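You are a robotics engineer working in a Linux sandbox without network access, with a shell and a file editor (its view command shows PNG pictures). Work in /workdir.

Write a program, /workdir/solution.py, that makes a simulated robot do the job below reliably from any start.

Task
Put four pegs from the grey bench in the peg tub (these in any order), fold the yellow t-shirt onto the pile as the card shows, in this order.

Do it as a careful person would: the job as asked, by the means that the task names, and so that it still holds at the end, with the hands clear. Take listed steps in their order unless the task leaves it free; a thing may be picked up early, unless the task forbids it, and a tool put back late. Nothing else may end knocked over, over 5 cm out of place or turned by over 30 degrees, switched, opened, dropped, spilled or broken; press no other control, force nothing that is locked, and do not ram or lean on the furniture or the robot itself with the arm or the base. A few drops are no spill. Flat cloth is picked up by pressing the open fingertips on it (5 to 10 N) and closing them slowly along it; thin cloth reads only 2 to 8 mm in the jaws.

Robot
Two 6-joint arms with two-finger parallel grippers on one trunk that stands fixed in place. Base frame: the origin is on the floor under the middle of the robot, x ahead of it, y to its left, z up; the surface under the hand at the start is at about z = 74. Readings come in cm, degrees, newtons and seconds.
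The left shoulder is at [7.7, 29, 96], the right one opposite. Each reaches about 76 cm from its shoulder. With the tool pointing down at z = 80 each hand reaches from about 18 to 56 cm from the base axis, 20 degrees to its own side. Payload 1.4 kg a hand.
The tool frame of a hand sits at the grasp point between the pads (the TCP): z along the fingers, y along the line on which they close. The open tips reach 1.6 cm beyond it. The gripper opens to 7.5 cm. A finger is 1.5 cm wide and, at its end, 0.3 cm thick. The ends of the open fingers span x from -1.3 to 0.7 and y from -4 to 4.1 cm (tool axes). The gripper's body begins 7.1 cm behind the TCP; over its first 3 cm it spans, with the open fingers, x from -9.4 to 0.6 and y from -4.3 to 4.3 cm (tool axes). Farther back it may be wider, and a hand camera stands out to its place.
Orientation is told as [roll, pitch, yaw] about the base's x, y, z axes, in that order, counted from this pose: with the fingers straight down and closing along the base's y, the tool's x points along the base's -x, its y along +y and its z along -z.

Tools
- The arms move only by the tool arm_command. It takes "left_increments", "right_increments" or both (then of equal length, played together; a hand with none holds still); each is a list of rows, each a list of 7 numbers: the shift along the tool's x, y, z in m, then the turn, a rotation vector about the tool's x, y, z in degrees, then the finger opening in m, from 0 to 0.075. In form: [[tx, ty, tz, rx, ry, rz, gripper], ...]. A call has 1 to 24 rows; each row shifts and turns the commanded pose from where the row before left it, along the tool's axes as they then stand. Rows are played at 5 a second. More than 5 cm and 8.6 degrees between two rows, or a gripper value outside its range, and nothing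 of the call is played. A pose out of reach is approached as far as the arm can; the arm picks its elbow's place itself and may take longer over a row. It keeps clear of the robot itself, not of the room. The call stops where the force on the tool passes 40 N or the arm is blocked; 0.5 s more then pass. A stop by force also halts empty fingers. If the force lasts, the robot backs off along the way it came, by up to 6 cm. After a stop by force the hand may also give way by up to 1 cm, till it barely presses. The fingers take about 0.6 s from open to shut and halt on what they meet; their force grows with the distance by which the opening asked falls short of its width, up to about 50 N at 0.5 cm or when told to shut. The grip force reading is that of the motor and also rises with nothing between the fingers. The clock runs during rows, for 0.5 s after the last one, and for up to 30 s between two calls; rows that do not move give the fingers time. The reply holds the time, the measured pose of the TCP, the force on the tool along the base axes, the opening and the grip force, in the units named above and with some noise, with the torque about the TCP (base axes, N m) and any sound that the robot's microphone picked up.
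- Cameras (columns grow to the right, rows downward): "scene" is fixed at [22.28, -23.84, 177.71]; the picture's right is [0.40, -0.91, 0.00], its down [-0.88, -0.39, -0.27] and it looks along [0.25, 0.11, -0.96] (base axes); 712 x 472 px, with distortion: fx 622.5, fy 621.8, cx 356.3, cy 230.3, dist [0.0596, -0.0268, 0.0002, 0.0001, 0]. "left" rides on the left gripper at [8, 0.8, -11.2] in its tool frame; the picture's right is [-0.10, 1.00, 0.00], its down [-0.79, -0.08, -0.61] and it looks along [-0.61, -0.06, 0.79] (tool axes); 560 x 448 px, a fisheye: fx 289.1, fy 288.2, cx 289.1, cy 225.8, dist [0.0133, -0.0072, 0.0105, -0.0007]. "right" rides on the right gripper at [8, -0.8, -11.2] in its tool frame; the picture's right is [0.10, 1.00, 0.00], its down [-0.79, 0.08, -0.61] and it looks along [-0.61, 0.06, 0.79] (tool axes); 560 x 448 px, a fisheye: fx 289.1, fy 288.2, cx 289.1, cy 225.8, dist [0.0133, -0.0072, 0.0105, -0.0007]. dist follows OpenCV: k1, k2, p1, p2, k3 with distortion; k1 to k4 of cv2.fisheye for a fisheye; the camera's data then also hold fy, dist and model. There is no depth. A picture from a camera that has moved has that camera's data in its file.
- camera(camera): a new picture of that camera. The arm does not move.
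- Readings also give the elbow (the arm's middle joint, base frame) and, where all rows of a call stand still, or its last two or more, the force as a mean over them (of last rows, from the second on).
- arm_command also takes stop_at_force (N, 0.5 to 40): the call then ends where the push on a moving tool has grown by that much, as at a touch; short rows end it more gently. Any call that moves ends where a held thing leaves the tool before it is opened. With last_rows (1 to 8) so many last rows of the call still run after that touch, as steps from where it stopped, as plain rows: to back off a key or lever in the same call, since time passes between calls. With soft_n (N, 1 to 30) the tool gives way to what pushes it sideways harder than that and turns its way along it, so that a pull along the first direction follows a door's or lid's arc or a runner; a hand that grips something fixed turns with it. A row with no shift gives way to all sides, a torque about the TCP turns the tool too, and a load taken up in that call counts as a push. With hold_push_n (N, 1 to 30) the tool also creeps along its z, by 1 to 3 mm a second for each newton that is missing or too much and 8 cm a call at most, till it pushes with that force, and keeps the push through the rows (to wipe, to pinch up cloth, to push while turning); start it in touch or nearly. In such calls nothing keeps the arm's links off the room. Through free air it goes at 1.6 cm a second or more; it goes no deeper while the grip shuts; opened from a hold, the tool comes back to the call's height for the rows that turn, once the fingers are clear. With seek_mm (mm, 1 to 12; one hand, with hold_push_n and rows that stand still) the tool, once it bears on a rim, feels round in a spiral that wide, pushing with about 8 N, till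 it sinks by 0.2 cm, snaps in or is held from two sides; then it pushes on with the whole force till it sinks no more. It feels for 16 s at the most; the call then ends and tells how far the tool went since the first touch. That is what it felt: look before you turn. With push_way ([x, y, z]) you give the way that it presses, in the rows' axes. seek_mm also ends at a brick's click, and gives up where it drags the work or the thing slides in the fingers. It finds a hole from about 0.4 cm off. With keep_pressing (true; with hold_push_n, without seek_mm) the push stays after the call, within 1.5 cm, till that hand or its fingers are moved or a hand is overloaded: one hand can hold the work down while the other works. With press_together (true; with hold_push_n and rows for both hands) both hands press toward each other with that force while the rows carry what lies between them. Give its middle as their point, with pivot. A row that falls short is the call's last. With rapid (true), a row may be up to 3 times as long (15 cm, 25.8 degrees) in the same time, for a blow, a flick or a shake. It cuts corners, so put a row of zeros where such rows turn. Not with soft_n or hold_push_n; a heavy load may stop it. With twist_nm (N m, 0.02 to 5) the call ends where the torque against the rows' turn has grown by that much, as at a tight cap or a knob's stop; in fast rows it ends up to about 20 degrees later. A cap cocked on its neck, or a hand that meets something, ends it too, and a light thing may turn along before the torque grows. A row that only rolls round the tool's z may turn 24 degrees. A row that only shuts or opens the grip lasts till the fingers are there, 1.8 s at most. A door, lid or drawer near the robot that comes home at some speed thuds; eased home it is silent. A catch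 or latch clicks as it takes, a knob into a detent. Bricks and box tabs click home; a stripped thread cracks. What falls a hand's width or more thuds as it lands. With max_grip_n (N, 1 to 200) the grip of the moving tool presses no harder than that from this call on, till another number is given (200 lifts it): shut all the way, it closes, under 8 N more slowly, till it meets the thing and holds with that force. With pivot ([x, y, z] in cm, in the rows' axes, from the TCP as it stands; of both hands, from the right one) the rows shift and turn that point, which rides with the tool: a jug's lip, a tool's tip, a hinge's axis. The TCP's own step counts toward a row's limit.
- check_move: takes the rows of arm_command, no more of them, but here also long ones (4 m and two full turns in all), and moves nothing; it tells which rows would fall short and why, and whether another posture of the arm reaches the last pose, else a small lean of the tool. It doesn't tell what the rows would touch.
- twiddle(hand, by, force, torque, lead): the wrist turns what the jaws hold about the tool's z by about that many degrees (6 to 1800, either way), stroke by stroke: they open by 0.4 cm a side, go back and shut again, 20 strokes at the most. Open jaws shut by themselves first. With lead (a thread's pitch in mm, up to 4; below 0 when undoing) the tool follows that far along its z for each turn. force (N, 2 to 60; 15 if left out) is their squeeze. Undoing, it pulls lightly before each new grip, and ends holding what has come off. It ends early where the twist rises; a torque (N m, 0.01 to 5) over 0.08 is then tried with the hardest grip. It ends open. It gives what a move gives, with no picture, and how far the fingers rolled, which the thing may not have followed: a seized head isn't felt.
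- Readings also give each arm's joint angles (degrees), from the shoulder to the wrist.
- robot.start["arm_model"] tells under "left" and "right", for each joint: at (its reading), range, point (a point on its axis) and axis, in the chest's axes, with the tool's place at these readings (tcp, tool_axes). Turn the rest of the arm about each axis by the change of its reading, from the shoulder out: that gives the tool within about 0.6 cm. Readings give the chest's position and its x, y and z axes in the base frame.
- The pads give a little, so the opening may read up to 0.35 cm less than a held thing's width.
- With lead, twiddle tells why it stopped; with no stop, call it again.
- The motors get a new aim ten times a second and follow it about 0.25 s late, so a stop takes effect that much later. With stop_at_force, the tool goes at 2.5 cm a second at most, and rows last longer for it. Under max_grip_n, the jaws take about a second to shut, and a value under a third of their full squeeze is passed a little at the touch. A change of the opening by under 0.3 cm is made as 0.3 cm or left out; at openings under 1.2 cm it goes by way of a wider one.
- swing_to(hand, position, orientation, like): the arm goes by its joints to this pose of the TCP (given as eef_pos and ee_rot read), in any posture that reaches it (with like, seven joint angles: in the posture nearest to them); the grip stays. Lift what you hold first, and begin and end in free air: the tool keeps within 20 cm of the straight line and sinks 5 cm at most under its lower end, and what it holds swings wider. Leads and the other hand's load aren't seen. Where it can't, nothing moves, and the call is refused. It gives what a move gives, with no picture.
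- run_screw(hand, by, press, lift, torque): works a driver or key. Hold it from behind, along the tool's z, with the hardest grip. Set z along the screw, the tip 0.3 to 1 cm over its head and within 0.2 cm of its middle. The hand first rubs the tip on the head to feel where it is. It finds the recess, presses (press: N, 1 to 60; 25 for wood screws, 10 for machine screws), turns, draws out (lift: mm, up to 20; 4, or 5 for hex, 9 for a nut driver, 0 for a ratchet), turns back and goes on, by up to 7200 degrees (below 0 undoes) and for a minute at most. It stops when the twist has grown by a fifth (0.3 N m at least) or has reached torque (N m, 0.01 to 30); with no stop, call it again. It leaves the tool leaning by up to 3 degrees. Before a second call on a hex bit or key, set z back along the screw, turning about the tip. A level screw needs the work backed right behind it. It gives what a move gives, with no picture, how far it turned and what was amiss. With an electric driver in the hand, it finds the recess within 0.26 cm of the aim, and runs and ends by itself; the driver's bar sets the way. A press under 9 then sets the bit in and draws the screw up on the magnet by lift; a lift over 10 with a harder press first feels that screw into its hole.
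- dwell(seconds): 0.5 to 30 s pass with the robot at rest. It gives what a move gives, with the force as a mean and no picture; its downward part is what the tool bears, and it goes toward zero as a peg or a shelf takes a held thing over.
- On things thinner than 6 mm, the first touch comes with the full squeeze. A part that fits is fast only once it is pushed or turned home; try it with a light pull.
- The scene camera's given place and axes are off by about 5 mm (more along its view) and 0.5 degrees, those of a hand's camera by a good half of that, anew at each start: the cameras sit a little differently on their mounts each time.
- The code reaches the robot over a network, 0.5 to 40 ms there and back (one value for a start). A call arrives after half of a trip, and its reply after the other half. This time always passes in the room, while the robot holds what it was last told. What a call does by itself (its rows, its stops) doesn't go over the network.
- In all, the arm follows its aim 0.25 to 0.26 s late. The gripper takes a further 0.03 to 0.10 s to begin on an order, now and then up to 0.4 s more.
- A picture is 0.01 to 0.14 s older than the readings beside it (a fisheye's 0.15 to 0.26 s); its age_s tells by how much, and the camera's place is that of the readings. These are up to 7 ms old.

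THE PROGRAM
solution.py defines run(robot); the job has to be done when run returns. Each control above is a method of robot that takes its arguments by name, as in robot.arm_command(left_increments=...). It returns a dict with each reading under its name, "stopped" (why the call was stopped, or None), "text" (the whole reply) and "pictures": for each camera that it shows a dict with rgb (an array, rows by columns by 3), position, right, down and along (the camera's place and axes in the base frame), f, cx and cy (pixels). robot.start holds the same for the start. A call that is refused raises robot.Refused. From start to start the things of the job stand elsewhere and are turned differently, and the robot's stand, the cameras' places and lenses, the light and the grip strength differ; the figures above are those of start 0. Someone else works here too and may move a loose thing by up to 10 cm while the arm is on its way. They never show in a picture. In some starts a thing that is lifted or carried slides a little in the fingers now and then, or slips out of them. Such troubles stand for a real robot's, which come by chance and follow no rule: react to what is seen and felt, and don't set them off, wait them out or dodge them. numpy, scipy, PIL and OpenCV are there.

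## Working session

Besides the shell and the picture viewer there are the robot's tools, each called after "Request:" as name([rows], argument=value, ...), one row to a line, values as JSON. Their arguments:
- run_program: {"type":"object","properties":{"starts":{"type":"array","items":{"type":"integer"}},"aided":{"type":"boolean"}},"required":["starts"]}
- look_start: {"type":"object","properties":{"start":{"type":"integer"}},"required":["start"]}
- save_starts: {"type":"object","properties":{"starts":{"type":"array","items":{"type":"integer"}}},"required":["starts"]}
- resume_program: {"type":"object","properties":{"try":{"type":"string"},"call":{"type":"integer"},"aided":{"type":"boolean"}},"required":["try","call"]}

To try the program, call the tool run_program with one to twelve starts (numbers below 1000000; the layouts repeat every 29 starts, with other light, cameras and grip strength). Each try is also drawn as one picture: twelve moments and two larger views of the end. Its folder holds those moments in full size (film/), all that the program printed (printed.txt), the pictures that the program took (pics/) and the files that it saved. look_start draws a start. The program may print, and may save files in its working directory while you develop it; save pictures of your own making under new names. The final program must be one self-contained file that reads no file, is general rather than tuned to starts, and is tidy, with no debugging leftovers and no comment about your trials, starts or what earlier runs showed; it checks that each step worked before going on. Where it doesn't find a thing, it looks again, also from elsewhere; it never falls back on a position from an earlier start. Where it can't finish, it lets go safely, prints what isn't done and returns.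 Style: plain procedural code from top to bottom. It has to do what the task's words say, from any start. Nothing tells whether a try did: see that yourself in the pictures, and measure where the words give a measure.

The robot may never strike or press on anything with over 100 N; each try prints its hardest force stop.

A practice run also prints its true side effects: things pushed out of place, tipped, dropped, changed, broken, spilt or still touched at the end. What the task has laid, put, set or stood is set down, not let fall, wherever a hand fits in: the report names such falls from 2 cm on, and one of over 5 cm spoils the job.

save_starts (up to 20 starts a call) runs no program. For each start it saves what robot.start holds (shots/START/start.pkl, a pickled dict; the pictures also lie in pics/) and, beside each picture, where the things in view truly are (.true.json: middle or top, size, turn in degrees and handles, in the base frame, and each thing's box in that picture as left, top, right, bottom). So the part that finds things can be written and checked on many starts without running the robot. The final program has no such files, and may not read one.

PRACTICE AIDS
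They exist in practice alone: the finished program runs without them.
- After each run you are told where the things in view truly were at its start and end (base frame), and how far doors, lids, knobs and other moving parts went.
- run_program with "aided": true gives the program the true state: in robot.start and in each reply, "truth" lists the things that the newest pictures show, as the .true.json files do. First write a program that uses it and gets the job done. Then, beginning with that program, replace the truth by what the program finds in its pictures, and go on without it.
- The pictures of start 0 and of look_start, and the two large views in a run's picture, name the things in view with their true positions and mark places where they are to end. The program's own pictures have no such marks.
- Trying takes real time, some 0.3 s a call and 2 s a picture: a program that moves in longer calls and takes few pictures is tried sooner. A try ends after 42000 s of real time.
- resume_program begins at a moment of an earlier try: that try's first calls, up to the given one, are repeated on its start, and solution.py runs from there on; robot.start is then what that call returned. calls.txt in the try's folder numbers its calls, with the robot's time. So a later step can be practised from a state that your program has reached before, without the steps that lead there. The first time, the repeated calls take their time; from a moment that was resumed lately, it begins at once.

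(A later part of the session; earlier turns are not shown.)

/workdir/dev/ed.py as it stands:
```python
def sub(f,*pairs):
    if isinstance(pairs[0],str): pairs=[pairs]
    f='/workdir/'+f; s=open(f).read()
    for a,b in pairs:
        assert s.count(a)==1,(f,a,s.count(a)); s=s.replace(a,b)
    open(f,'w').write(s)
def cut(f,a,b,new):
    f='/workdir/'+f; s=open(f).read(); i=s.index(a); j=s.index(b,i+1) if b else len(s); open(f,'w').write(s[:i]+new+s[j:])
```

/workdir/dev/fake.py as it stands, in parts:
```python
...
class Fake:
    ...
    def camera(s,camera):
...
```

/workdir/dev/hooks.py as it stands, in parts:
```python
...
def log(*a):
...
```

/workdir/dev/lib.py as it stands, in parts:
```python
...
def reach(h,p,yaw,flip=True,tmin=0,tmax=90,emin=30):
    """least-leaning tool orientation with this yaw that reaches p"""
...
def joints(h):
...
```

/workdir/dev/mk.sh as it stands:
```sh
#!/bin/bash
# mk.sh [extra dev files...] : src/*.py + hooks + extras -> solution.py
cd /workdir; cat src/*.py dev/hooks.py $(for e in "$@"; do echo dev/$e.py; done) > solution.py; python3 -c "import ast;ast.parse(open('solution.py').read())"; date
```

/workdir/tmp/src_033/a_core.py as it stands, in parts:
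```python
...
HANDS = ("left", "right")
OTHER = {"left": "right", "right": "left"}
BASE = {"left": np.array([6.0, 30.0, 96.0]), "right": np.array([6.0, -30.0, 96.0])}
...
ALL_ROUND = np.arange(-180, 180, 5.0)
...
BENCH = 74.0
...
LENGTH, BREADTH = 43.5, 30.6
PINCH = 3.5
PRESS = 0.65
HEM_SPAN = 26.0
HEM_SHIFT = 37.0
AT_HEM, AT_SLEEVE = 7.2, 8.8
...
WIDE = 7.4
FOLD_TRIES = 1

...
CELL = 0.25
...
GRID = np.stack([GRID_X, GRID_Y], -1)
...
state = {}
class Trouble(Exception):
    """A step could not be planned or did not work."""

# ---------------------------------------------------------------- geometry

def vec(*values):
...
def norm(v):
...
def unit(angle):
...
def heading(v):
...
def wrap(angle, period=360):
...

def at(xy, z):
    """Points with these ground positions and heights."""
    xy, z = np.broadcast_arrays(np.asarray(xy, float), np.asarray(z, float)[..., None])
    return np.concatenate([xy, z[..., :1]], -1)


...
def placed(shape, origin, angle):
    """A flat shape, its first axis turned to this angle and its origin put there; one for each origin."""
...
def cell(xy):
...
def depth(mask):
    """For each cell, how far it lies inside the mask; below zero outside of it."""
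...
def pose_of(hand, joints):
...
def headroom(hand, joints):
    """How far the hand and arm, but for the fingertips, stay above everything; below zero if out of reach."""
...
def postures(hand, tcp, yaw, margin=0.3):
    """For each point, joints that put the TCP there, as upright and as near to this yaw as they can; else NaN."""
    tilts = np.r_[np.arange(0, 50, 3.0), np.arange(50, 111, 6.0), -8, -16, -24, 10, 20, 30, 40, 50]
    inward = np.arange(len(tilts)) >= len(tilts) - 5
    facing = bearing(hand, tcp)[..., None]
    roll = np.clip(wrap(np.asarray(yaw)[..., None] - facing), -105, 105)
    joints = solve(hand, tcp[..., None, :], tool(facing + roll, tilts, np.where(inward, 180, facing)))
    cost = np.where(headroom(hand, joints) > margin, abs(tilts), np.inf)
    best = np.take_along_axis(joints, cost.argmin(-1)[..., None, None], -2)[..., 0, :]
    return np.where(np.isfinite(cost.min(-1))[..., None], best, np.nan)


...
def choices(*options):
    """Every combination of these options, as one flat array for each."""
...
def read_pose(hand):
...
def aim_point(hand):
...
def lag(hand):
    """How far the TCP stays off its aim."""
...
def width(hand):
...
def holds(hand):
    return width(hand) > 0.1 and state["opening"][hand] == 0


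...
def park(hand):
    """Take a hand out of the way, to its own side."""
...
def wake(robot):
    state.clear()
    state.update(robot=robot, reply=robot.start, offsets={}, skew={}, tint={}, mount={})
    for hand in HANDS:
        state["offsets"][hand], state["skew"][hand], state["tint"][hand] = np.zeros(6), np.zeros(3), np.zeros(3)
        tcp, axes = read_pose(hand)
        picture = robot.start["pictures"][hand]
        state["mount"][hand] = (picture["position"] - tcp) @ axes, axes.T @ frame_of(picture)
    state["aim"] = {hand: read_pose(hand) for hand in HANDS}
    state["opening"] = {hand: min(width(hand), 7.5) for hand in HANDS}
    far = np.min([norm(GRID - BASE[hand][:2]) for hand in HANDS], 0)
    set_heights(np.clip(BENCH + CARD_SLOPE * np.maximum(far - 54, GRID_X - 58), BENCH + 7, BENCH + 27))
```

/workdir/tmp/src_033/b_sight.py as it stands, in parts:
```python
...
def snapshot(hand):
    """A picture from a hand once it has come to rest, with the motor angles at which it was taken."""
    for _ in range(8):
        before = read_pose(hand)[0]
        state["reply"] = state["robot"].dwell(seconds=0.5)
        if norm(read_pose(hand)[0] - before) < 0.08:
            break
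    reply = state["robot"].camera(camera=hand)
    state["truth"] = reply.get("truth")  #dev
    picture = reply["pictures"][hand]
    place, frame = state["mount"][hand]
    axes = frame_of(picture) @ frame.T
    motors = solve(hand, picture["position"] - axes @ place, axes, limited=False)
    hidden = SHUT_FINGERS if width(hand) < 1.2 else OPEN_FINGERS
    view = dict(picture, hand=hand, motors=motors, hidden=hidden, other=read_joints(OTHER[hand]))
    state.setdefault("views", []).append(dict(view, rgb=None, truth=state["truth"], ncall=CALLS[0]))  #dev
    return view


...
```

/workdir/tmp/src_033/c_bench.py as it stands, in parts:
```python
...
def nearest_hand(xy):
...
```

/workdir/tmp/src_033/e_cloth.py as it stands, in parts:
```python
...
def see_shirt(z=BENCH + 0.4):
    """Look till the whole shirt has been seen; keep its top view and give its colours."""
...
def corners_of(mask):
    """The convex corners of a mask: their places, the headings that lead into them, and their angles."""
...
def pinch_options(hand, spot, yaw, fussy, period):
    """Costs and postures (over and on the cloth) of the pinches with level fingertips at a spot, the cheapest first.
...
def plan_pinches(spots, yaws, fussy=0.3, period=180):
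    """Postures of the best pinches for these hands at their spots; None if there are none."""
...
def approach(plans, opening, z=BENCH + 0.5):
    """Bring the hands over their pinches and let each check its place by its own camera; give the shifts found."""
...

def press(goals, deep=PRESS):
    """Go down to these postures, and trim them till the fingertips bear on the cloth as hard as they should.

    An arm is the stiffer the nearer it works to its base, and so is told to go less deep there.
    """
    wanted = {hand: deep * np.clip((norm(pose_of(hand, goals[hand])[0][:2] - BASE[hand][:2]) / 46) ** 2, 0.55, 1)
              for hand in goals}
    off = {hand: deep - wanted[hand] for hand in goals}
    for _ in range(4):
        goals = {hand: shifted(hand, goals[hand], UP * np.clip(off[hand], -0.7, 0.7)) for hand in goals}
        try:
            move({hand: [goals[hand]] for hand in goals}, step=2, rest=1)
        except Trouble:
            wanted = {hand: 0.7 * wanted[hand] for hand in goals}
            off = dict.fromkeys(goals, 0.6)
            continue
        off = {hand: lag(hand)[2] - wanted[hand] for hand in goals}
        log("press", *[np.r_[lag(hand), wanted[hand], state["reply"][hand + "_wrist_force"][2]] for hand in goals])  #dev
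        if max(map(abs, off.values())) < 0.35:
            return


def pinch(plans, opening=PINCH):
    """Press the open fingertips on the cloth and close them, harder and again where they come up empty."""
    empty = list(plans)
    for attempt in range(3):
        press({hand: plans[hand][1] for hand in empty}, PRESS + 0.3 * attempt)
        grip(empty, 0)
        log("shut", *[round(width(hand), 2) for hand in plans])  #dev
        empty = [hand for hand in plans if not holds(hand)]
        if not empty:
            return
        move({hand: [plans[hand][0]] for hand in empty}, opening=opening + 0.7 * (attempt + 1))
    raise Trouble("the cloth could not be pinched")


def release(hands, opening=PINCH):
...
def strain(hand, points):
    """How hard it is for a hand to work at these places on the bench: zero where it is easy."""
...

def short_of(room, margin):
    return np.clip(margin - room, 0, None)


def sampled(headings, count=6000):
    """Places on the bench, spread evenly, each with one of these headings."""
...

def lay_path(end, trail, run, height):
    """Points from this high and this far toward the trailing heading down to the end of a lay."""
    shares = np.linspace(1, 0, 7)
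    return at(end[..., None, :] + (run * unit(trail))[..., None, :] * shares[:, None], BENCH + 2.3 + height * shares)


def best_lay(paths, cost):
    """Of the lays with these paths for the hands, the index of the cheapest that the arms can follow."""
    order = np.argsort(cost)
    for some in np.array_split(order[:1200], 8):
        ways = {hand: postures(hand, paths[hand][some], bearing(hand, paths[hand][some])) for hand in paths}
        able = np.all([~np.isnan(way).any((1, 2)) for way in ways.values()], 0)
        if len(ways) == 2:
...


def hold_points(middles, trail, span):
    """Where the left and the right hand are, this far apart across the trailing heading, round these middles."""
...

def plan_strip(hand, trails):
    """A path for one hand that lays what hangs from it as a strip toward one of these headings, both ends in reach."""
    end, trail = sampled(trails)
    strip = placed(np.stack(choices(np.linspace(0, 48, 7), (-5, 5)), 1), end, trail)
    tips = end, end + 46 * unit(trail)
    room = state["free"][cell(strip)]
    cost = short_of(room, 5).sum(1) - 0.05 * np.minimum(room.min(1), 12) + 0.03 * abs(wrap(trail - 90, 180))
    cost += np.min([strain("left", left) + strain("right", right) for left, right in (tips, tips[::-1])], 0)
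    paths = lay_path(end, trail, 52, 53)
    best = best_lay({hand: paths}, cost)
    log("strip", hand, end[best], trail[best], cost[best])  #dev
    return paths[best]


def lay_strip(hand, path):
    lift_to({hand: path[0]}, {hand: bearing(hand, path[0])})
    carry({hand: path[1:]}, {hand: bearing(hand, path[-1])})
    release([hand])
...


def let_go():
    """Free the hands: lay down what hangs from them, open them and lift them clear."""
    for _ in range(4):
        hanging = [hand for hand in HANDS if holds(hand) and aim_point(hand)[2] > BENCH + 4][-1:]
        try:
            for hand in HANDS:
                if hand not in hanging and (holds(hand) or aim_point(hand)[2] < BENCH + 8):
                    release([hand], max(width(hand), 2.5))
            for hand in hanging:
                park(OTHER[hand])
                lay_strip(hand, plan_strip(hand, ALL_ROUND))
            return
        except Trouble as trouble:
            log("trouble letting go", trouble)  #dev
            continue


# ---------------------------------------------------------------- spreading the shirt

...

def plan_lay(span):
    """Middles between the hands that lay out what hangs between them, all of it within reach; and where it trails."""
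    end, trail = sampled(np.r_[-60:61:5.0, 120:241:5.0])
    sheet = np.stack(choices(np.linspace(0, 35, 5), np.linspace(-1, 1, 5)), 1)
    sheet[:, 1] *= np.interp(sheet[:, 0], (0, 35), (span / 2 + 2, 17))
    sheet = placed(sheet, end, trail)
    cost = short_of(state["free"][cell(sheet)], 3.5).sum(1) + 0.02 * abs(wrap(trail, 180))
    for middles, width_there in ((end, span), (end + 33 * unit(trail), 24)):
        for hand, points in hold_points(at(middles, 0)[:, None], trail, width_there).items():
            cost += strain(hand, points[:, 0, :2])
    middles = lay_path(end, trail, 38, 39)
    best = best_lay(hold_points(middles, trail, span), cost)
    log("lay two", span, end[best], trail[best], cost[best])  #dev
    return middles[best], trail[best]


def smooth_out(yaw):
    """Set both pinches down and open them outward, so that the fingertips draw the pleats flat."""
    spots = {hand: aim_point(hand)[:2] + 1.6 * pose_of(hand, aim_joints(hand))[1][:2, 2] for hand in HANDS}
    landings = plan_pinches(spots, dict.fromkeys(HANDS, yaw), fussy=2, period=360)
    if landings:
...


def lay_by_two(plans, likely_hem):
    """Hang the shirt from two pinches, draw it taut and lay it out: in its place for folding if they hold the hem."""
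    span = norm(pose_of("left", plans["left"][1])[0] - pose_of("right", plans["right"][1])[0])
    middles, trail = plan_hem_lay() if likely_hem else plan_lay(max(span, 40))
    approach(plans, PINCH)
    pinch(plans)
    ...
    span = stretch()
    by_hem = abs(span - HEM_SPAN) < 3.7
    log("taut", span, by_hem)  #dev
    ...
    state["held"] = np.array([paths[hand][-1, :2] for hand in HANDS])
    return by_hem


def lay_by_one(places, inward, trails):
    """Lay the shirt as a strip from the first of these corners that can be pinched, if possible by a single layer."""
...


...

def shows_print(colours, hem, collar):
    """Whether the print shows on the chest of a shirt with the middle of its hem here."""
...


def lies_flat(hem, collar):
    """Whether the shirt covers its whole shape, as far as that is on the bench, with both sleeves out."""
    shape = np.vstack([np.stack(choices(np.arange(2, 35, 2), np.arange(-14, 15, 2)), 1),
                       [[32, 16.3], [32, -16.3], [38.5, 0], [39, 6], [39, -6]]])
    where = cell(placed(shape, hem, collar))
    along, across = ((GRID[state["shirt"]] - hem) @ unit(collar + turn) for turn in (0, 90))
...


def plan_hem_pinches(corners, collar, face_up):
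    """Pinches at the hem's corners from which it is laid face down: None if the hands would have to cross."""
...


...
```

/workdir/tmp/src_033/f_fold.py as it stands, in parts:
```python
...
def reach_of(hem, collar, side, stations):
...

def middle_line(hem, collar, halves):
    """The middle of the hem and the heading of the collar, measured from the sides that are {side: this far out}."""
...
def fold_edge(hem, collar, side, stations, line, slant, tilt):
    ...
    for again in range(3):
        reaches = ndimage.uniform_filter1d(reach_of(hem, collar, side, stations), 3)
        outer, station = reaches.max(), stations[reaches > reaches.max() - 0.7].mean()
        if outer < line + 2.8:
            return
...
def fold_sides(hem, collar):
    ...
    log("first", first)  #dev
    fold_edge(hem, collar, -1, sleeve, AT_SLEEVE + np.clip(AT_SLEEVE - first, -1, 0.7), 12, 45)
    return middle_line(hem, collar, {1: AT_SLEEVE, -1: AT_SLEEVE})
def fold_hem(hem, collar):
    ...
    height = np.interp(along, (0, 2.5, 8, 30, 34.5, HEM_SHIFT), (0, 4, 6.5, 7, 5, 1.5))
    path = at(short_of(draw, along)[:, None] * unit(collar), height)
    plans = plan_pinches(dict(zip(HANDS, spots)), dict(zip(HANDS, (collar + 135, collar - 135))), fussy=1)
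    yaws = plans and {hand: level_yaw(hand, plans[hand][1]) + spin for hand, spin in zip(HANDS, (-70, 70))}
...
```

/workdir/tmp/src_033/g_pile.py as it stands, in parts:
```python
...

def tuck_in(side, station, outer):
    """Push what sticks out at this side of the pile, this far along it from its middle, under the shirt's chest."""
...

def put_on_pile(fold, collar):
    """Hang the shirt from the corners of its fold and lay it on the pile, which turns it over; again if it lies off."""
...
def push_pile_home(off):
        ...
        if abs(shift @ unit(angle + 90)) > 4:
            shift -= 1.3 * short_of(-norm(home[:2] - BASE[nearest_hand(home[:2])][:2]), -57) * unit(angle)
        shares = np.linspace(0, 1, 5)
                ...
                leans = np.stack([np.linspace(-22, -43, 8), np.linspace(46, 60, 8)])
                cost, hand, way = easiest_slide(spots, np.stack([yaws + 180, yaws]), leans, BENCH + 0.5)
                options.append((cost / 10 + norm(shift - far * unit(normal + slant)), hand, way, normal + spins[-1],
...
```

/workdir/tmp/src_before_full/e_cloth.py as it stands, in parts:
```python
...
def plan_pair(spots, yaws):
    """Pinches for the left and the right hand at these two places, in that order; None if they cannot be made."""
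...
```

```bash
cd /workdir; python3 - <<'E'
import sys; sys.path.insert(0,'dev')
from ed import *
A,B,E,F,G,D=['src/'+n+'.py' for n in ('a_core','b_sight','e_cloth','f_fold','g_pile','d_pegs')]
sub(A,('return width(hand) > 0.1 and','return width(hand) > 0.05 and'),
 ('cost = np.where(headroom(hand, joints) > margin, abs(tilts), np.inf)','cost = np.where(headroom(hand, joints) > margin, abs(tilts) + 2 * short_of(joints[..., 2], 30), np.inf)'),
 ('def at(xy, z):','def short_of(room, margin):\n    return np.clip(margin - room, 0, None)\n\n\ndef at(xy, z):'),
 ('offsets={}, skew={}, tint={}, mount={})','offsets={}, skew={}, tint={}, mount={}, misses=dict.fromkeys(HANDS, 0))'),
 ('FOLD_TRIES = 1','FOLD_TRIES = 3'))
sub(B,('''    reply = state["robot"].camera(camera=hand)
''','''    if norm(lag(hand)) > 1.8:
        log("resync", hand, lag(hand))  #dev
        state["aim"][hand] = read_pose(hand)
    reply = state["robot"].camera(camera=hand)
'''))
sub(E,('''def short_of(room, margin):
    return np.clip(margin - room, 0, None)


''',''),
('def press(goals, deep=PRESS):','def press(goals, deep, harder=dict.fromkeys(HANDS, 0)):'),
('''    wanted = {hand: deep * np.clip((norm(pose_of(hand, goals[hand])[0][:2] - BASE[hand][:2]) / 46) ** 2, 0.55, 1)
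              for hand in goals}
''','''    far = {hand: norm(pose_of(hand, goals[hand])[0][:2] - BASE[hand][:2]) for hand in goals}
    wanted = {hand: (deep + harder[hand]) * np.clip((far[hand] / 46) ** 2, 0.55, 1) for hand in goals}
'''),
('''        press({hand: plans[hand][1] for hand in empty}, PRESS + 0.3 * attempt)
''','''        harder = {hand: 0.3 * attempt + 0.08 * min(state["misses"][hand], 3) for hand in empty}
        press({hand: plans[hand][1] for hand in empty}, PRESS, harder)
'''),
('''        empty = [hand for hand in plans if not holds(hand)]
        if not empty:
            return
''','''        empty = [hand for hand in plans if width(hand) < 0.11]
        if not empty:
            return
        state["misses"].update({hand: state["misses"][hand] + 1 for hand in empty})
'''))
cut(E,'def lay_path','def best_lay','''def lay_path(end, trail, run, height):
    """Points from this high and this far toward the trailing heading down to the end of a lay."""
    shares = np.linspace(1, 0, 7)
    return at(end[:, None] + (run[:, None] * shares)[..., None] * unit(trail)[:, None],
              BENCH + 2.3 + height[:, None] * shares)


''')
cut(E,'def plan_strip','def lay_strip','''def plan_strip(hand, trails):
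    """A path for one hand that draws what hangs from it into a strip toward one of these headings, both ends in reach."""
    end, trail = sampled(trails, 15000)
    run = np.resize(vec(68, 60, 52), len(end))
    paths = lay_path(end, trail, run, np.full(len(end), 51))
    room = state["free"][cell(placed(np.stack(choices(np.linspace(0, 48, 7), (-5, 5)), 1), end, trail))]
    cost = short_of(room, 5).sum(1) - 0.05 * np.minimum(room.min(1), 12) + 0.03 * abs(wrap(trail - 90, 180))
    cost += short_of(state["free"][cell(paths[:, 0])], 4) - 0.1 * run
    tips = end, end + 48 * unit(trail)
    cost += np.min([strain("left", left) + strain("right", right) for left, right in (tips, tips[::-1])], 0)
    cost += strain(hand, end) + 99 * (norm(paths[:, 0, :2] - BASE[hand][:2]) > 66)
    best = best_lay({hand: paths}, cost)
    log("strip", hand, end[best], trail[best], run[best], cost[best])  #dev
    return paths[best]


''')
cut(E,'def let_go','# ------','''def let_go():
    """Free the hands: lay down what hangs from them, open them and lift them clear."""
    for _ in range(4):
        hanging = sorted((hand for hand in HANDS if holds(hand) and aim_point(hand)[2] > BENCH + 4), key=width)[-1:]
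        try:
            for hand in HANDS:
                if hand not in hanging:
                    release([hand], min(max(width(hand) + 1, 2.5), 7.5))
            for hand in hanging:
                park(OTHER[hand])
                lay_strip(hand, plan_strip(hand, ALL_ROUND))
            return
        except Trouble as trouble:
            log("trouble letting go", trouble)  #dev
            continue


''')
cut(E,'def plan_lay','def smooth_out','''def plan_lay(span):
    """Middles between the hands that lay out what hangs between them toward the robot; and where it trails."""
    end, trail = sampled(np.arange(-60, 61, 5.0), 15000)
    run = np.resize(vec(39, 36, 33), len(end))
    middles = lay_path(end, trail, run, run)
    sheet = np.stack(choices(np.linspace(0, 32, 5), np.linspace(-1, 1, 5)), 1)
    sheet[:, 1] *= np.interp(sheet[:, 0], (0, 32), (span / 2 + 2, 17))
    cost = short_of(state["free"][cell(placed(sheet, end, trail))], 3.5).sum(1) + 0.02 * abs(trail) - 0.3 * run
    cost += short_of(state["free"][cell(placed(vec((0, -12), (0, 0), (0, 12)), middles[:, 0, :2], trail))], 1).sum(1)
    for along, width_there in ((0, span), (30, 26)):
        for hand, points in hold_points(at(end + along * unit(trail), 0)[:, None], trail, width_there).items():
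            cost += strain(hand, points[:, 0, :2])
    paths = hold_points(middles, trail, span)
    cost += sum(2 * short_of(-norm(paths[hand][:, 0, :2] - BASE[hand][:2]), -64) for hand in HANDS)
    best = best_lay(paths, cost)
    log("lay two", span, end[best], trail[best], run[best], cost[best])  #dev
    return middles[best], trail[best]


''')
sub(E,('''    """Hang the shirt from two pinches, draw it taut and lay it out: in its place for folding if they hold the hem."""''',
'''    """Hang the shirt from two pinches, draw it taut and lay it out: in its place for folding if they hold the hem.

    Gives the kind of lay that it was.
    """'''),
('by_hem = abs(span - HEM_SPAN) < 3.7','by_hem = BREADTH - 8 < span < BREADTH + (4.5 if likely_hem else -1)'),
('''    return by_hem

''','''    return "hem" if by_hem else "pair"

'''))
sub(A,'HEM_SPAN = 26.0\n','')
cut(E,'def lay_by_one','def shows_print','''def lay_by_one(spots, yaws, trails):
    """Lay the shirt as a strip from the first of these spots that can be pinched, if possible by a single layer."""
    tried = 0
    for spot, yaw, trail in zip(spots, yaws, trails):
        options = {hand: pinch_options(hand, spot, yaw, 0.2, 180) for hand in HANDS}
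        hand = min(HANDS, key=lambda hand: options[hand][0].min(initial=np.inf))
        if not len(options[hand][0]):
            continue
        plans, path = {hand: options[hand][1][0]}, plan_strip(hand, trail)
        park(OTHER[hand])
        approach(plans, PINCH)
        pinch(plans)
        tried += 1
        if width(hand) < 0.65 or tried == 2:
            lay_strip(hand, path)
            return
        release([hand])
    raise Trouble("no corner of the shirt could be pinched")


def find_hem():
    """The middle of the hem, the heading from it toward the collar, and its length, if the hem lies open."""
    places, _, _ = corners_of(state["shirt"])
    inside = depth(state["shirt"])
    best = 1, None
    for first, second in itertools.permutations(places, 2):
        span, middle, collar = norm(second - first), (first + second) / 2, heading(second - first) + 90
        if BREADTH - 6 < span < BREADTH + 3:
            edge = np.stack(choices(0, np.linspace(-0.5, 0.5, 13) * span), 1)
            sides = [np.stack(choices(np.arange(2, 15, 2), side * span / 2), 1) for side in (-1, 1)]
            edge, *sides = (abs(inside[cell(placed(line, middle, collar))]) for line in (edge, *sides))
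            filled = inside[cell(middle + 9 * unit(collar))] > 6
            score = 4 - edge.max() - min(side.mean() for side in sides) - 0.4 * max(side.mean() for side in sides)
            if filled and score > best[0]:
                best = score, (middle, collar, span)
    log("hem", best[0])  #dev
    return best[1]


''')
sub(E,('''    shape = np.vstack([np.stack(choices(np.arange(2, 35, 2), np.arange(-14, 15, 2)), 1),
                       [[32, 16.3], [32, -16.3], [38.5, 0], [39, 6], [39, -6]]])
''','''    half = np.vstack([np.stack(choices(np.arange(6, 35, 2), np.arange(0, 15, 2)), 1),
                      [[2, 0], [2, 6], [2, 13], [32, 16.3], [38.5, 0], [39, 6]]])
    shape = np.vstack([half, half * (1, -1)])
'''))
cut(E,'def plan_hem_pinches',None,'''def plan_pair(spots, yaws, fussy=0.3, period=180):
    """Pinches for the left and the right hand at these spots; None if the hands would have to cross or cannot."""
    if abs(wrap(heading(spots[0] - spots[1]) - 90)) < 65:
        return plan_pinches(dict(zip(HANDS, spots)), dict(zip(HANDS, yaws)), fussy, period)


def next_pair(least):
    """Pinches at the two corners that should open the shirt further, and whether they may be those of the hem.

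    The ends of a strip must be this far apart.
    """
    places, inward, _ = corners_of(state["shirt"])
    held, pairs = state["held"], []
    last_span = norm(held[-1] - held[0])
    trailing = abs((places - held[0]) @ unit(heading(held[-1] - held[0]) + 90))
    for new, old in itertools.permutations(range(len(places)), 2):
        span, off = norm(places[new] - places[old]), norm(held - places[old]).min()
        if len(held) == 1 and span > least:
            pairs.append((span, new, old, False))
        elif last_span > 32 and min(trailing[[new, old]]) > 22 and 23 < span < 34:
            pairs.append((100 + trailing[[new, old]].sum(), new, old, True))
        elif len(held) == 2 and trailing[new] > 12 and off < 8 and span > 20:
            pairs.append((trailing[new] - 0.3 * off + 0.3 * span, new, old, False))
    for _, new, old, likely_hem in sorted(pairs, reverse=True)[:6]:
        order = sorted((new, old), key=lambda k: -places[k, 1])
        plans = plan_pair(places[order] + 2.3 * unit(inward[order]), inward[order])
        if plans:
            log("pair", places[order], likely_hem)  #dev
            return plans, likely_hem


def lay_by_a_corner(attempt):
    """Lay the shirt from the corner that trailed last time, or else from a sharp and near one."""
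    places, inward, angles = corners_of(state["shirt"])
    cost = angles + norm(places) + 5 * np.minimum(strain("left", places), strain("right", places))
    if len(state["held"]):
        cost -= 5 * norm(places[:, None] - state["held"]).min(1)
    elif attempt:
        cost += 40 * np.random.default_rng(attempt).random(len(cost))
    order = np.argsort(cost)
    lay_by_one(places[order] + 2.3 * unit(inward[order]), inward[order], itertools.repeat(ALL_ROUND))
    return "strip"


def lay_open_shirt(hem, collar, face_up):
    """Lay an open shirt anew, each hand taking a corner of the side that is its own once the shirt lies face down.

    Where the hands would have to cross for that, one corner is first taken to its own side, and the rest trails.
    """
    sides = vec(1, -1) if face_up else vec(-1, 1)
    inner = GRID[depth(state["shirt"]) > 1.6]
    corners = [inner[(inner @ unit(collar + 135 * side)).argmax()] for side in sides]
    sleeves = [hem + station * unit(collar) + (outer - 2) * unit(collar + 90 * side)
               for side in sides for outer, station in [widest(hem, collar, side, np.arange(22, 38.0))]]
    spots, yaws = np.array(sleeves + corners), collar - np.r_[90 * sides, 45 * sides]
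    for pair in ([0, 1], [2, 1], [0, 3]):
        plans = plan_pair(spots[pair], yaws[pair])
        if plans:
            log("known pair", pair, spots[pair])  #dev
            return lay_by_two(plans, False)
    lay_by_one(spots, yaws, [way + np.arange(-30, 31, 5.0) for way in (-90, 90, -90, 90)])
    return "turn"


def lay_anew(colours, lays):
    """Lay the shirt in the way that suits how it lies after these kinds of lay; give the kind of this one."""
    lies_open = state["shirt"].sum() * CELL ** 2 > 950
    if lays[-1] == "hem" and lies_open:
        return lay_open_shirt(*state["spread"], shows_print(colours, *state["spread"]))
    found = find_hem() if lays[-1] in ("hem", "pair") else None
    if found:
        hem, collar, span = found
        face_up = shows_print(colours, hem, collar)
        spots = placed(vec((1, 1.9 - span / 2), (1, span / 2 - 1.9)), hem, collar)
        plans = None if face_up else plan_pair(spots, [collar - 180] * 2, 1, 360)
        log("face up", face_up, collar, bool(plans))  #dev
        if plans:
            return lay_by_two(plans, True)
        if face_up or lies_open:
            return lay_open_shirt(hem, collar, face_up)
    if len(state["held"]) and lays[-5:] != ["pair"] * 5:
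        sure = lays[-1] == "turn" or lays[-3:] == ["strip"] * 3
        pair = next_pair(34 if sure else 40 if lays[-2:] == ["strip"] * 2 else 44)
        if pair:
            return lay_by_two(*pair)
    return lay_by_a_corner(len(lays) - 1)


def spread_shirt():
    """Open the shirt, corner by corner, till it lies flat and face down; give the middle of its hem and its heading."""
    state["held"], lays = np.zeros((0, 2)), ["none"]
    for _ in range(40):
        try:
            colours = see_shirt()
            if lays[-1] == "hem":
                hem, collar = middle_line(*state["spread"], {1: BREADTH / 2, -1: BREADTH / 2})
                if lies_flat(hem, collar) and not shows_print(colours, hem, collar):
                    return hem, collar
            lays.append(lay_anew(colours, lays))
        except Trouble as trouble:
            log("trouble", trouble)  #dev
            state["held"] = np.zeros((0, 2))
            lays.append("none")
            let_go()
    raise Trouble("the shirt could not be spread")


''')
sub(F,('''def middle_line(''','''def widest(hem, collar, side, stations):
    """How far the shirt reaches out on this side within these distances from its hem, and at which distance."""
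    reaches = ndimage.uniform_filter1d(reach_of(hem, collar, side, stations), 3)
    return reaches.max(), stations[reaches > reaches.max() - 0.7].mean()


def middle_line('''),
('''        reaches = ndimage.uniform_filter1d(reach_of(hem, collar, side, stations), 3)
        outer, station = reaches.max(), stations[reaches > reaches.max() - 0.7].mean()
''','''        outer, station = widest(hem, collar, side, stations)
'''),
('np.clip(AT_SLEEVE - first, -1, 0.7)','np.clip(AT_SLEEVE - first, -0.7, 0.5)'),
('''    path = at(short_of(draw, along)[:, None] * unit(collar), height)
''','''    along = short_of(draw, along)
    path = at(along[:, None] * unit(collar), np.maximum(height, 2.2 * draw * (1 - along / 24)))
'''))
cut(G,'def tuck_in','def put_on_pile','')
sub(G,('leans, BENCH + 0.5)','leans, BENCH)'),
('shift -= 1.3 * short_of(-norm(home[:2] - BASE[nearest_hand(home[:2])][:2]), -57) * unit(angle)',
 'shift -= np.clip(0.5 * (norm(home[:2] - BASE[nearest_hand(home[:2])][:2]) - 51), 0, 5) * unit(angle)'))
E
cat dev/r5.py | head -40; dev/mk.sh; cd dev; time python3 fake.py 0; tail -50 ../tmp/f0/log.txt | cut -c1-150 | grep -v "press\|span"
```

```text
from r4 import *
np.set_printoptions(precision=1,suppress=True,linewidth=200)
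class Done(Exception): pass
OUT=[]
def nop(*a,**k): pass
for n in ('park','travel','move','press','rise','tell'): setattr(off,n,nop)
off.lag=lambda h:np.zeros(3)
rl=off.log
def lg(*a):
    global last
    if a[0]=='dragged': last=state['pile']+np.r_[a[3]*.9,0,0,0]; last[2]+=np.clip(wrap(G[1]-last[2]),-16,16); OUT.append('D'+a[1][0])
    if a[0]=='pushed': OUT.append(f'P{a[1][0]}{a[3]:.0f}:{norm(a[4][:2]):.0f}')
    if a[0]=='dock': G[:]=a[1],a[2]; OUT.append(f'dock{a[1].round()}{a[2]}')
G=[0,0]; off.log=lg
off.seek=lambda *a:last
def ss():
    state['shirt']=covered(placed(rect(22,18),state['pile'][:2],state['pile'][2])); return state['pile'].copy()
off.see_stack=ss
for k in map(int,sys.argv[1:]):
    t=time.time(); OUT[:]=[k]
    try:
        hem,collar=prep(k); m,tr=plan_hem_lay(); P=hold_points(m,tr,26)
        OUT+=[hem.round(),state['tub'].round(),'lay',gap({h:postures(h,P[h],0*P[h][:,0]+wrap(tr,180),-.7) for h in HANDS}).min().round(),'home',state['pile'][:3].round()]
        draw=np.clip(max(24.5-(hem+38.4*unit(collar))[0], LENGTH-4-brink_from(hem,collar)),0,9)
        fold=hem+(20-draw)*unit(collar); state['shirt']=covered(placed(rect(22,19)+(11,0),fold,collar))
        fetch_pile(fold,collar); ss(); push_pile_home(np.zeros(5)); OUT.append((state['pile']-state['pile_home'])[:3].round())
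    except Trouble as e: OUT+=[e,state['pile'][:3].round()]
    print(*OUT,round(time.time()-t),flush=True)
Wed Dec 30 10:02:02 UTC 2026
Stopped, as the shirt could not be spread. Not done: fold the shirt; lay the shirt on the pile; put the pile and the tub back.
0 603
446:476/40 trouble no corner of the shirt could be pinched
454:482/40 seen 22 area 208 0.2 80.5
454:482/40 trouble no corner of the shirt could be pinched
462:489/40 seen 23 area 208 0.2 80.5
462:489/41 trouble no corner of the shirt could be pinched
470:495/41 seen 24 area 208 0.2 80.5
470:495/41 trouble no corner of the shirt could be pinched
478:501/41 seen 25 area 208 0.2 80.5
478:501/41 trouble no corner of the shirt could be pinched
486:508/41 seen 26 area 208 0.2 80.5
486:508/41 trouble no corner of the shirt could be pinched
494:514/42 seen 27 area 208 0.2 80.5
494:514/42 trouble no corner of the shirt could be pinched
502:520/42 seen 28 area 208 0.2 80.5
502:520/42 trouble no corner of the shirt could be pinched
510:526/42 seen 29 area 208 0.2 80.5
510:526/42 trouble no corner of the shirt could be pinched
518:533/42 seen 30 area 208 0.2 80.5
518:533/42 trouble no corner of the shirt could be pinched
526:539/43 seen 31 area 208 0.2 80.5
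526:539/43 trouble no corner of the shirt could be pinched
534:545/43 seen 32 area 208 0.2 80.5
534:545/43 trouble no corner of the shirt could be pinched
542:552/43 seen 33 area 208 0.2 80.5
542:552/43 trouble no corner of the shirt could be pinched
550:558/43 seen 34 area 208 0.2 80.5
550:558/43 trouble no corner of the shirt could be pinched
558:564/44 seen 35 area 208 0.2 80.5
558:564/44 trouble no corner of the shirt could be pinched
566:570/44 seen 36 area 208 0.2 80.5
566:570/44 trouble no corner of the shirt could be pinched
574:577/44 seen 37 area 208 0.2 80.5
574:577/44 trouble no corner of the shirt could be pinched
582:583/45 seen 38 area 208 0.2 80.5
582:583/45 trouble no corner of the shirt could be pinched
590:589/45 seen 39 area 208 0.2 80.5
590:589/45 trouble no corner of the shirt could be pinched
598:596/45 seen 40 area 208 0.2 80.5
598:596/45 trouble no corner of the shirt could be pinched
602:599/45 Traceback (most recent call last):
  File "/workdir/solution.py", line 1972, in run
    fold, collar = fold_shirt()
                   ~~~~~~~~~~^^
  File "/workdir/solution.py", line 1734, in fold_shirt
    hem, collar = spread_shirt()
                  ~~~~~~~~~~~~^^
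  File "/workdir/solution.py", line 1583, in spread_shirt
    raise Trouble("the shirt could not be spread")
sol.Trouble: the shirt could not be spread

real	0m45.795s
user	0m41.608s
sys	0m3.700s
```

```bash
cd /workdir; wc -l src/*; head -c 6000 tmp/f0/log.txt
```

```text
  448 src/a_core.py
  261 src/b_sight.py
  120 src/c_bench.py
  209 src/d_pegs.py
  547 src/e_cloth.py
  166 src/f_fold.py
  239 src/g_pile.py
 1990 total
96:98/17 calibrated 28 0.0 [-0.0,-0.0,0.0,0.0,0.0,0.0,-0.0,-0.0,-0.0,0.0,-0.0,0.0,0.0,0.0,-0.0,-0.0,0.0,0.0] [59.4,-66.6,77.5]
96:98/19 pile [63.3,-67.6] 164.9 22.5 18.7
96:98/19 pile [63.3,-67.6] 164.9 22.5 18.7
96:98/19 pile [63.3,-67.6] 164.9 22.6 18.6
96:98/19 pile [63.3,-67.7] 164.8 22.6 18.7
96:98/19 pile [63.3,-67.7] 164.8 22.5 18.7
96:98/20 pile [63.2,-67.6] 164.8 22.5 18.6
96:98/20 pile [63.3,-67.7] 165.0 22.7 18.7
100:104/20 checkpoint known
100:104/23 pegs 0 [32.9,10.7] [43.4,14.0] [34.8,4.5] [39.5,-3.7]
103:106/24 peg left [32.9,10.7] -163.3 20.5 [[33.0, 10.7, 74.8]]
106:110/24 took 1.6 [0.0,0.0,-0.0]
110:114/24 tub [58.7,7.5] 1.6 [[59.6, 7.1, 76.3]]
112:117/24 drop [0.0,0.0,0.0]
117:121/24 peg left [43.4,14.0] -153.5 8.4 [[43.5, 14.0, 74.8]]
120:125/24 took 1.6 [-0.0,0.0,0.0]
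124:128/24 tub [58.6,7.5] 1.6 [[59.6, 7.1, 76.3]]
126:131/25 drop [-0.0,-0.0,-0.0]
131:136/25 peg left [34.8,4.5] 0.0 8.4 [[34.8, 4.5, 74.8]]
134:140/25 took 1.6 [0.0,0.0,0.0]
138:143/25 tub [58.8,7.5] 1.6 [[59.6, 7.1, 76.3]]
140:146/25 drop [-0.0,0.0,-0.0]
145:150/26 peg left [39.5,-3.7] 134.8 8.4 [[39.5, -3.7, 74.8]]
148:154/26 took 1.6 [0.0,0.0,0.0]
152:157/26 tub [58.8,7.5] 1.6 [[59.6, 7.1, 76.3]]
154:160/26 drop [-0.0,-0.0,-0.0]
194:204/28 pegs 4
194:204/28 spread at [64.0,1.0] 180.0 8.399999618530273
200:212/28 rim left 0.3 [58.8,7.5] [66.0,29.0] [-29.5,60.0,61.7,48.6,87.5,75.7]
206:221/28 checkpoint pegs
213:229/29 seen 1 area 281 0.2 80.5
213:229/29 strip right [45.0,1.0] -90.0 68.0 -7.2
216:232/29 shifts [0.0,0.0,0.0]
218:234/29 press [0.0,0.0,0.7,0.6,-0.5]
219:235/29 shut 0.3
229:250/30 seen 2 area 295 0.2 80.5
229:250/30 pair [[44.8,1.5],[44.8,-43.2]] False
229:250/30 lay two 40.1 [30.5,1.5] 0.0 36.0 -5.9
235:260/30 shifts [0.2,0.5,0.0] [0.2,0.0,0.0]
237:262/30 press [0.0,0.0,0.7,0.6,-0.2] [0.0,0.0,0.5,0.5,-0.5]
238:263/30 shut 0.3 0.3
239:266/30 span 36.1 -0.0
240:267/30 span 39.1 -0.0
241:268/30 span 42.1 -0.0
242:269/30 span 45.1 0.9
243:270/30 span 48.1 3.3
243:270/30 taut 44.3 False
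243:270/31 lay two 44.3 [30.5,1.5] 0.0 36.0 -6.6
266:304/32 seen 3 area 1167 0.2 80.5
266:304/32 hem 3.0999999046325684
266:304/32 face up False 180.0 True
272:311/33 shifts [-0.2,0.0,0.0] [-0.2,0.0,0.0]
274:314/33 press [-0.0,0.0,0.7,0.6,-0.2] [0.0,-0.0,0.7,0.6,-0.5]
275:314/33 shut 0.3 0.3
276:318/33 span 22.6 0.0
277:318/33 span 25.6 0.5
278:319/33 span 28.6 2.9
278:319/33 taut 25.2 True
301:350/34 seen 4 area 827 0.2 80.5
301:350/34 flat [[14.0,0.0],[16.0,0.0],[18.0,0.0],[20.0,0.0],[22.0,0.0],[24.0,0.0]] 7007
301:350/34 hem 1
301:350/34 strip left [49.2,29.2] -100.0 52.0 -5.2
305:357/35 shifts [0.0,0.2,0.0]
307:359/35 press [0.0,0.0,0.7,0.6,-0.2]
308:360/35 shut 0.3
318:375/35 seen 5 area 208 0.2 80.5
318:375/35 trouble no corner of the shirt could be pinched
326:382/35 seen 6 area 208 0.2 80.5
326:382/36 trouble no corner of the shirt could be pinched
334:388/36 seen 7 area 208 0.2 80.5
334:388/36 trouble no corner of the shirt could be pinched
342:394/36 seen 8 area 208 0.2 80.5
342:394/36 trouble no corner of the shirt could be pinched
350:400/36 seen 9 area 208 0.2 80.5
350:400/37 trouble no corner of the shirt could be pinched
358:407/37 seen 10 area 208 0.2 80.5
358:407/37 trouble no corner of the shirt could be pinched
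366:413/37 seen 11 area 208 0.2 80.5
366:413/37 trouble no corner of the shirt could be pinched
374:419/37 seen 12 area 208 0.2 80.5
374:419/37 trouble no corner of the shirt could be pinched
382:426/37 seen 13 area 208 0.2 80.5
382:426/38 trouble no corner of the shirt could be pinched
390:432/38 seen 14 area 208 0.2 80.5
390:432/38 trouble no corner of the shirt could be pinched
398:438/38 seen 15 area 208 0.2 80.5
398:438/38 trouble no corner of the shirt could be pinched
406:444/38 seen 16 area 208 0.2 80.5
406:444/38 trouble no corner of the shirt could be pinched
414:451/39 seen 17 area 208 0.2 80.5
414:451/39 trouble no corner of the shirt could be pinched
422:457/39 seen 18 area 208 0.2 80.5
422:457/39 trouble no corner of the shirt could be pinched
430:463/39 seen 19 area 208 0.2 80.5
430:463/39 trouble no corner of the shirt could be pinched
438:470/40 seen 20 area 208 0.2 80.5
438:470/40 trouble no corner of the shirt could be pinched
446:476/40 seen 21 area 208 0.2 80.5
446:476/40 trouble no corner of the shirt could be pinched
454:482/40 seen 22 area 208 0.2 80.5
454:482/40 trouble no corner of the shirt could be pinched
462:489/40 seen 23 area 208 0.2 80.5
462:489/41 trouble no corner of the shirt could be pinched
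470:495/41 seen 24 area 208 0.2 80.5
470:495/41 trouble no corner of the shirt could be pinched
478:501/41 seen 25 area 208 0.2 80.5
478:501/41 trouble no corner of the shirt could be pinched
486:508/41 seen 26 area 208 0.2 80.5
486:508/41 trouble no corner of the shirt could be pinched
494:514/42 seen 27 area 208 0.2 80.5
494:514/42 trouble no corner of the shirt could be pinched
502:520/42 seen 28 area 208 0.2 80.5
502:520/42 trouble no corner of the shirt could be pinched
510:526/42 seen 29 area 208 0.2 80.5
510:526/42 trouble no corner of the shirt could be pinched
518:533/42 seen 30 area 208 0.2 80.5
518:533/42 trouble no corner of the shirt could be pinched
526:539/43 seen 31 area 208 0.2 80.5
526:539/43 trouble no corner of the shirt could be pinched
534:545/43 seen 32 area 208 0.2 80.5
534:545/43 trouble no corner of the shirt could be pinched
542:552/43 seen 33 area 208 0.2 80.5
542:552/43 trouble no corner of the shirt could be pinched
550:558/43 seen 34 area 208 0.2 80.5
550:558/43 trouble no corner of the shirt could be pinched
558:564/44 seen 35 area 208 0.2 80.5
558:564/44 trouble no corner of the shirt could be pinched
566:570/44 seen 36 area 208 0.2 80.5
566:570/44 trouble no corner of the shirt could be pinched
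574:577/44 seen 37 area 208 0.2 80.5
574:577/44 trouble no corner of the shirt could be pinched
582:583/45 seen 38 area 208 0.2 80.5
582:583/45 trouble no corner of the shirt could be pinched
590:589/45 seen 39 area 208 0.2 80.5
590:589
```

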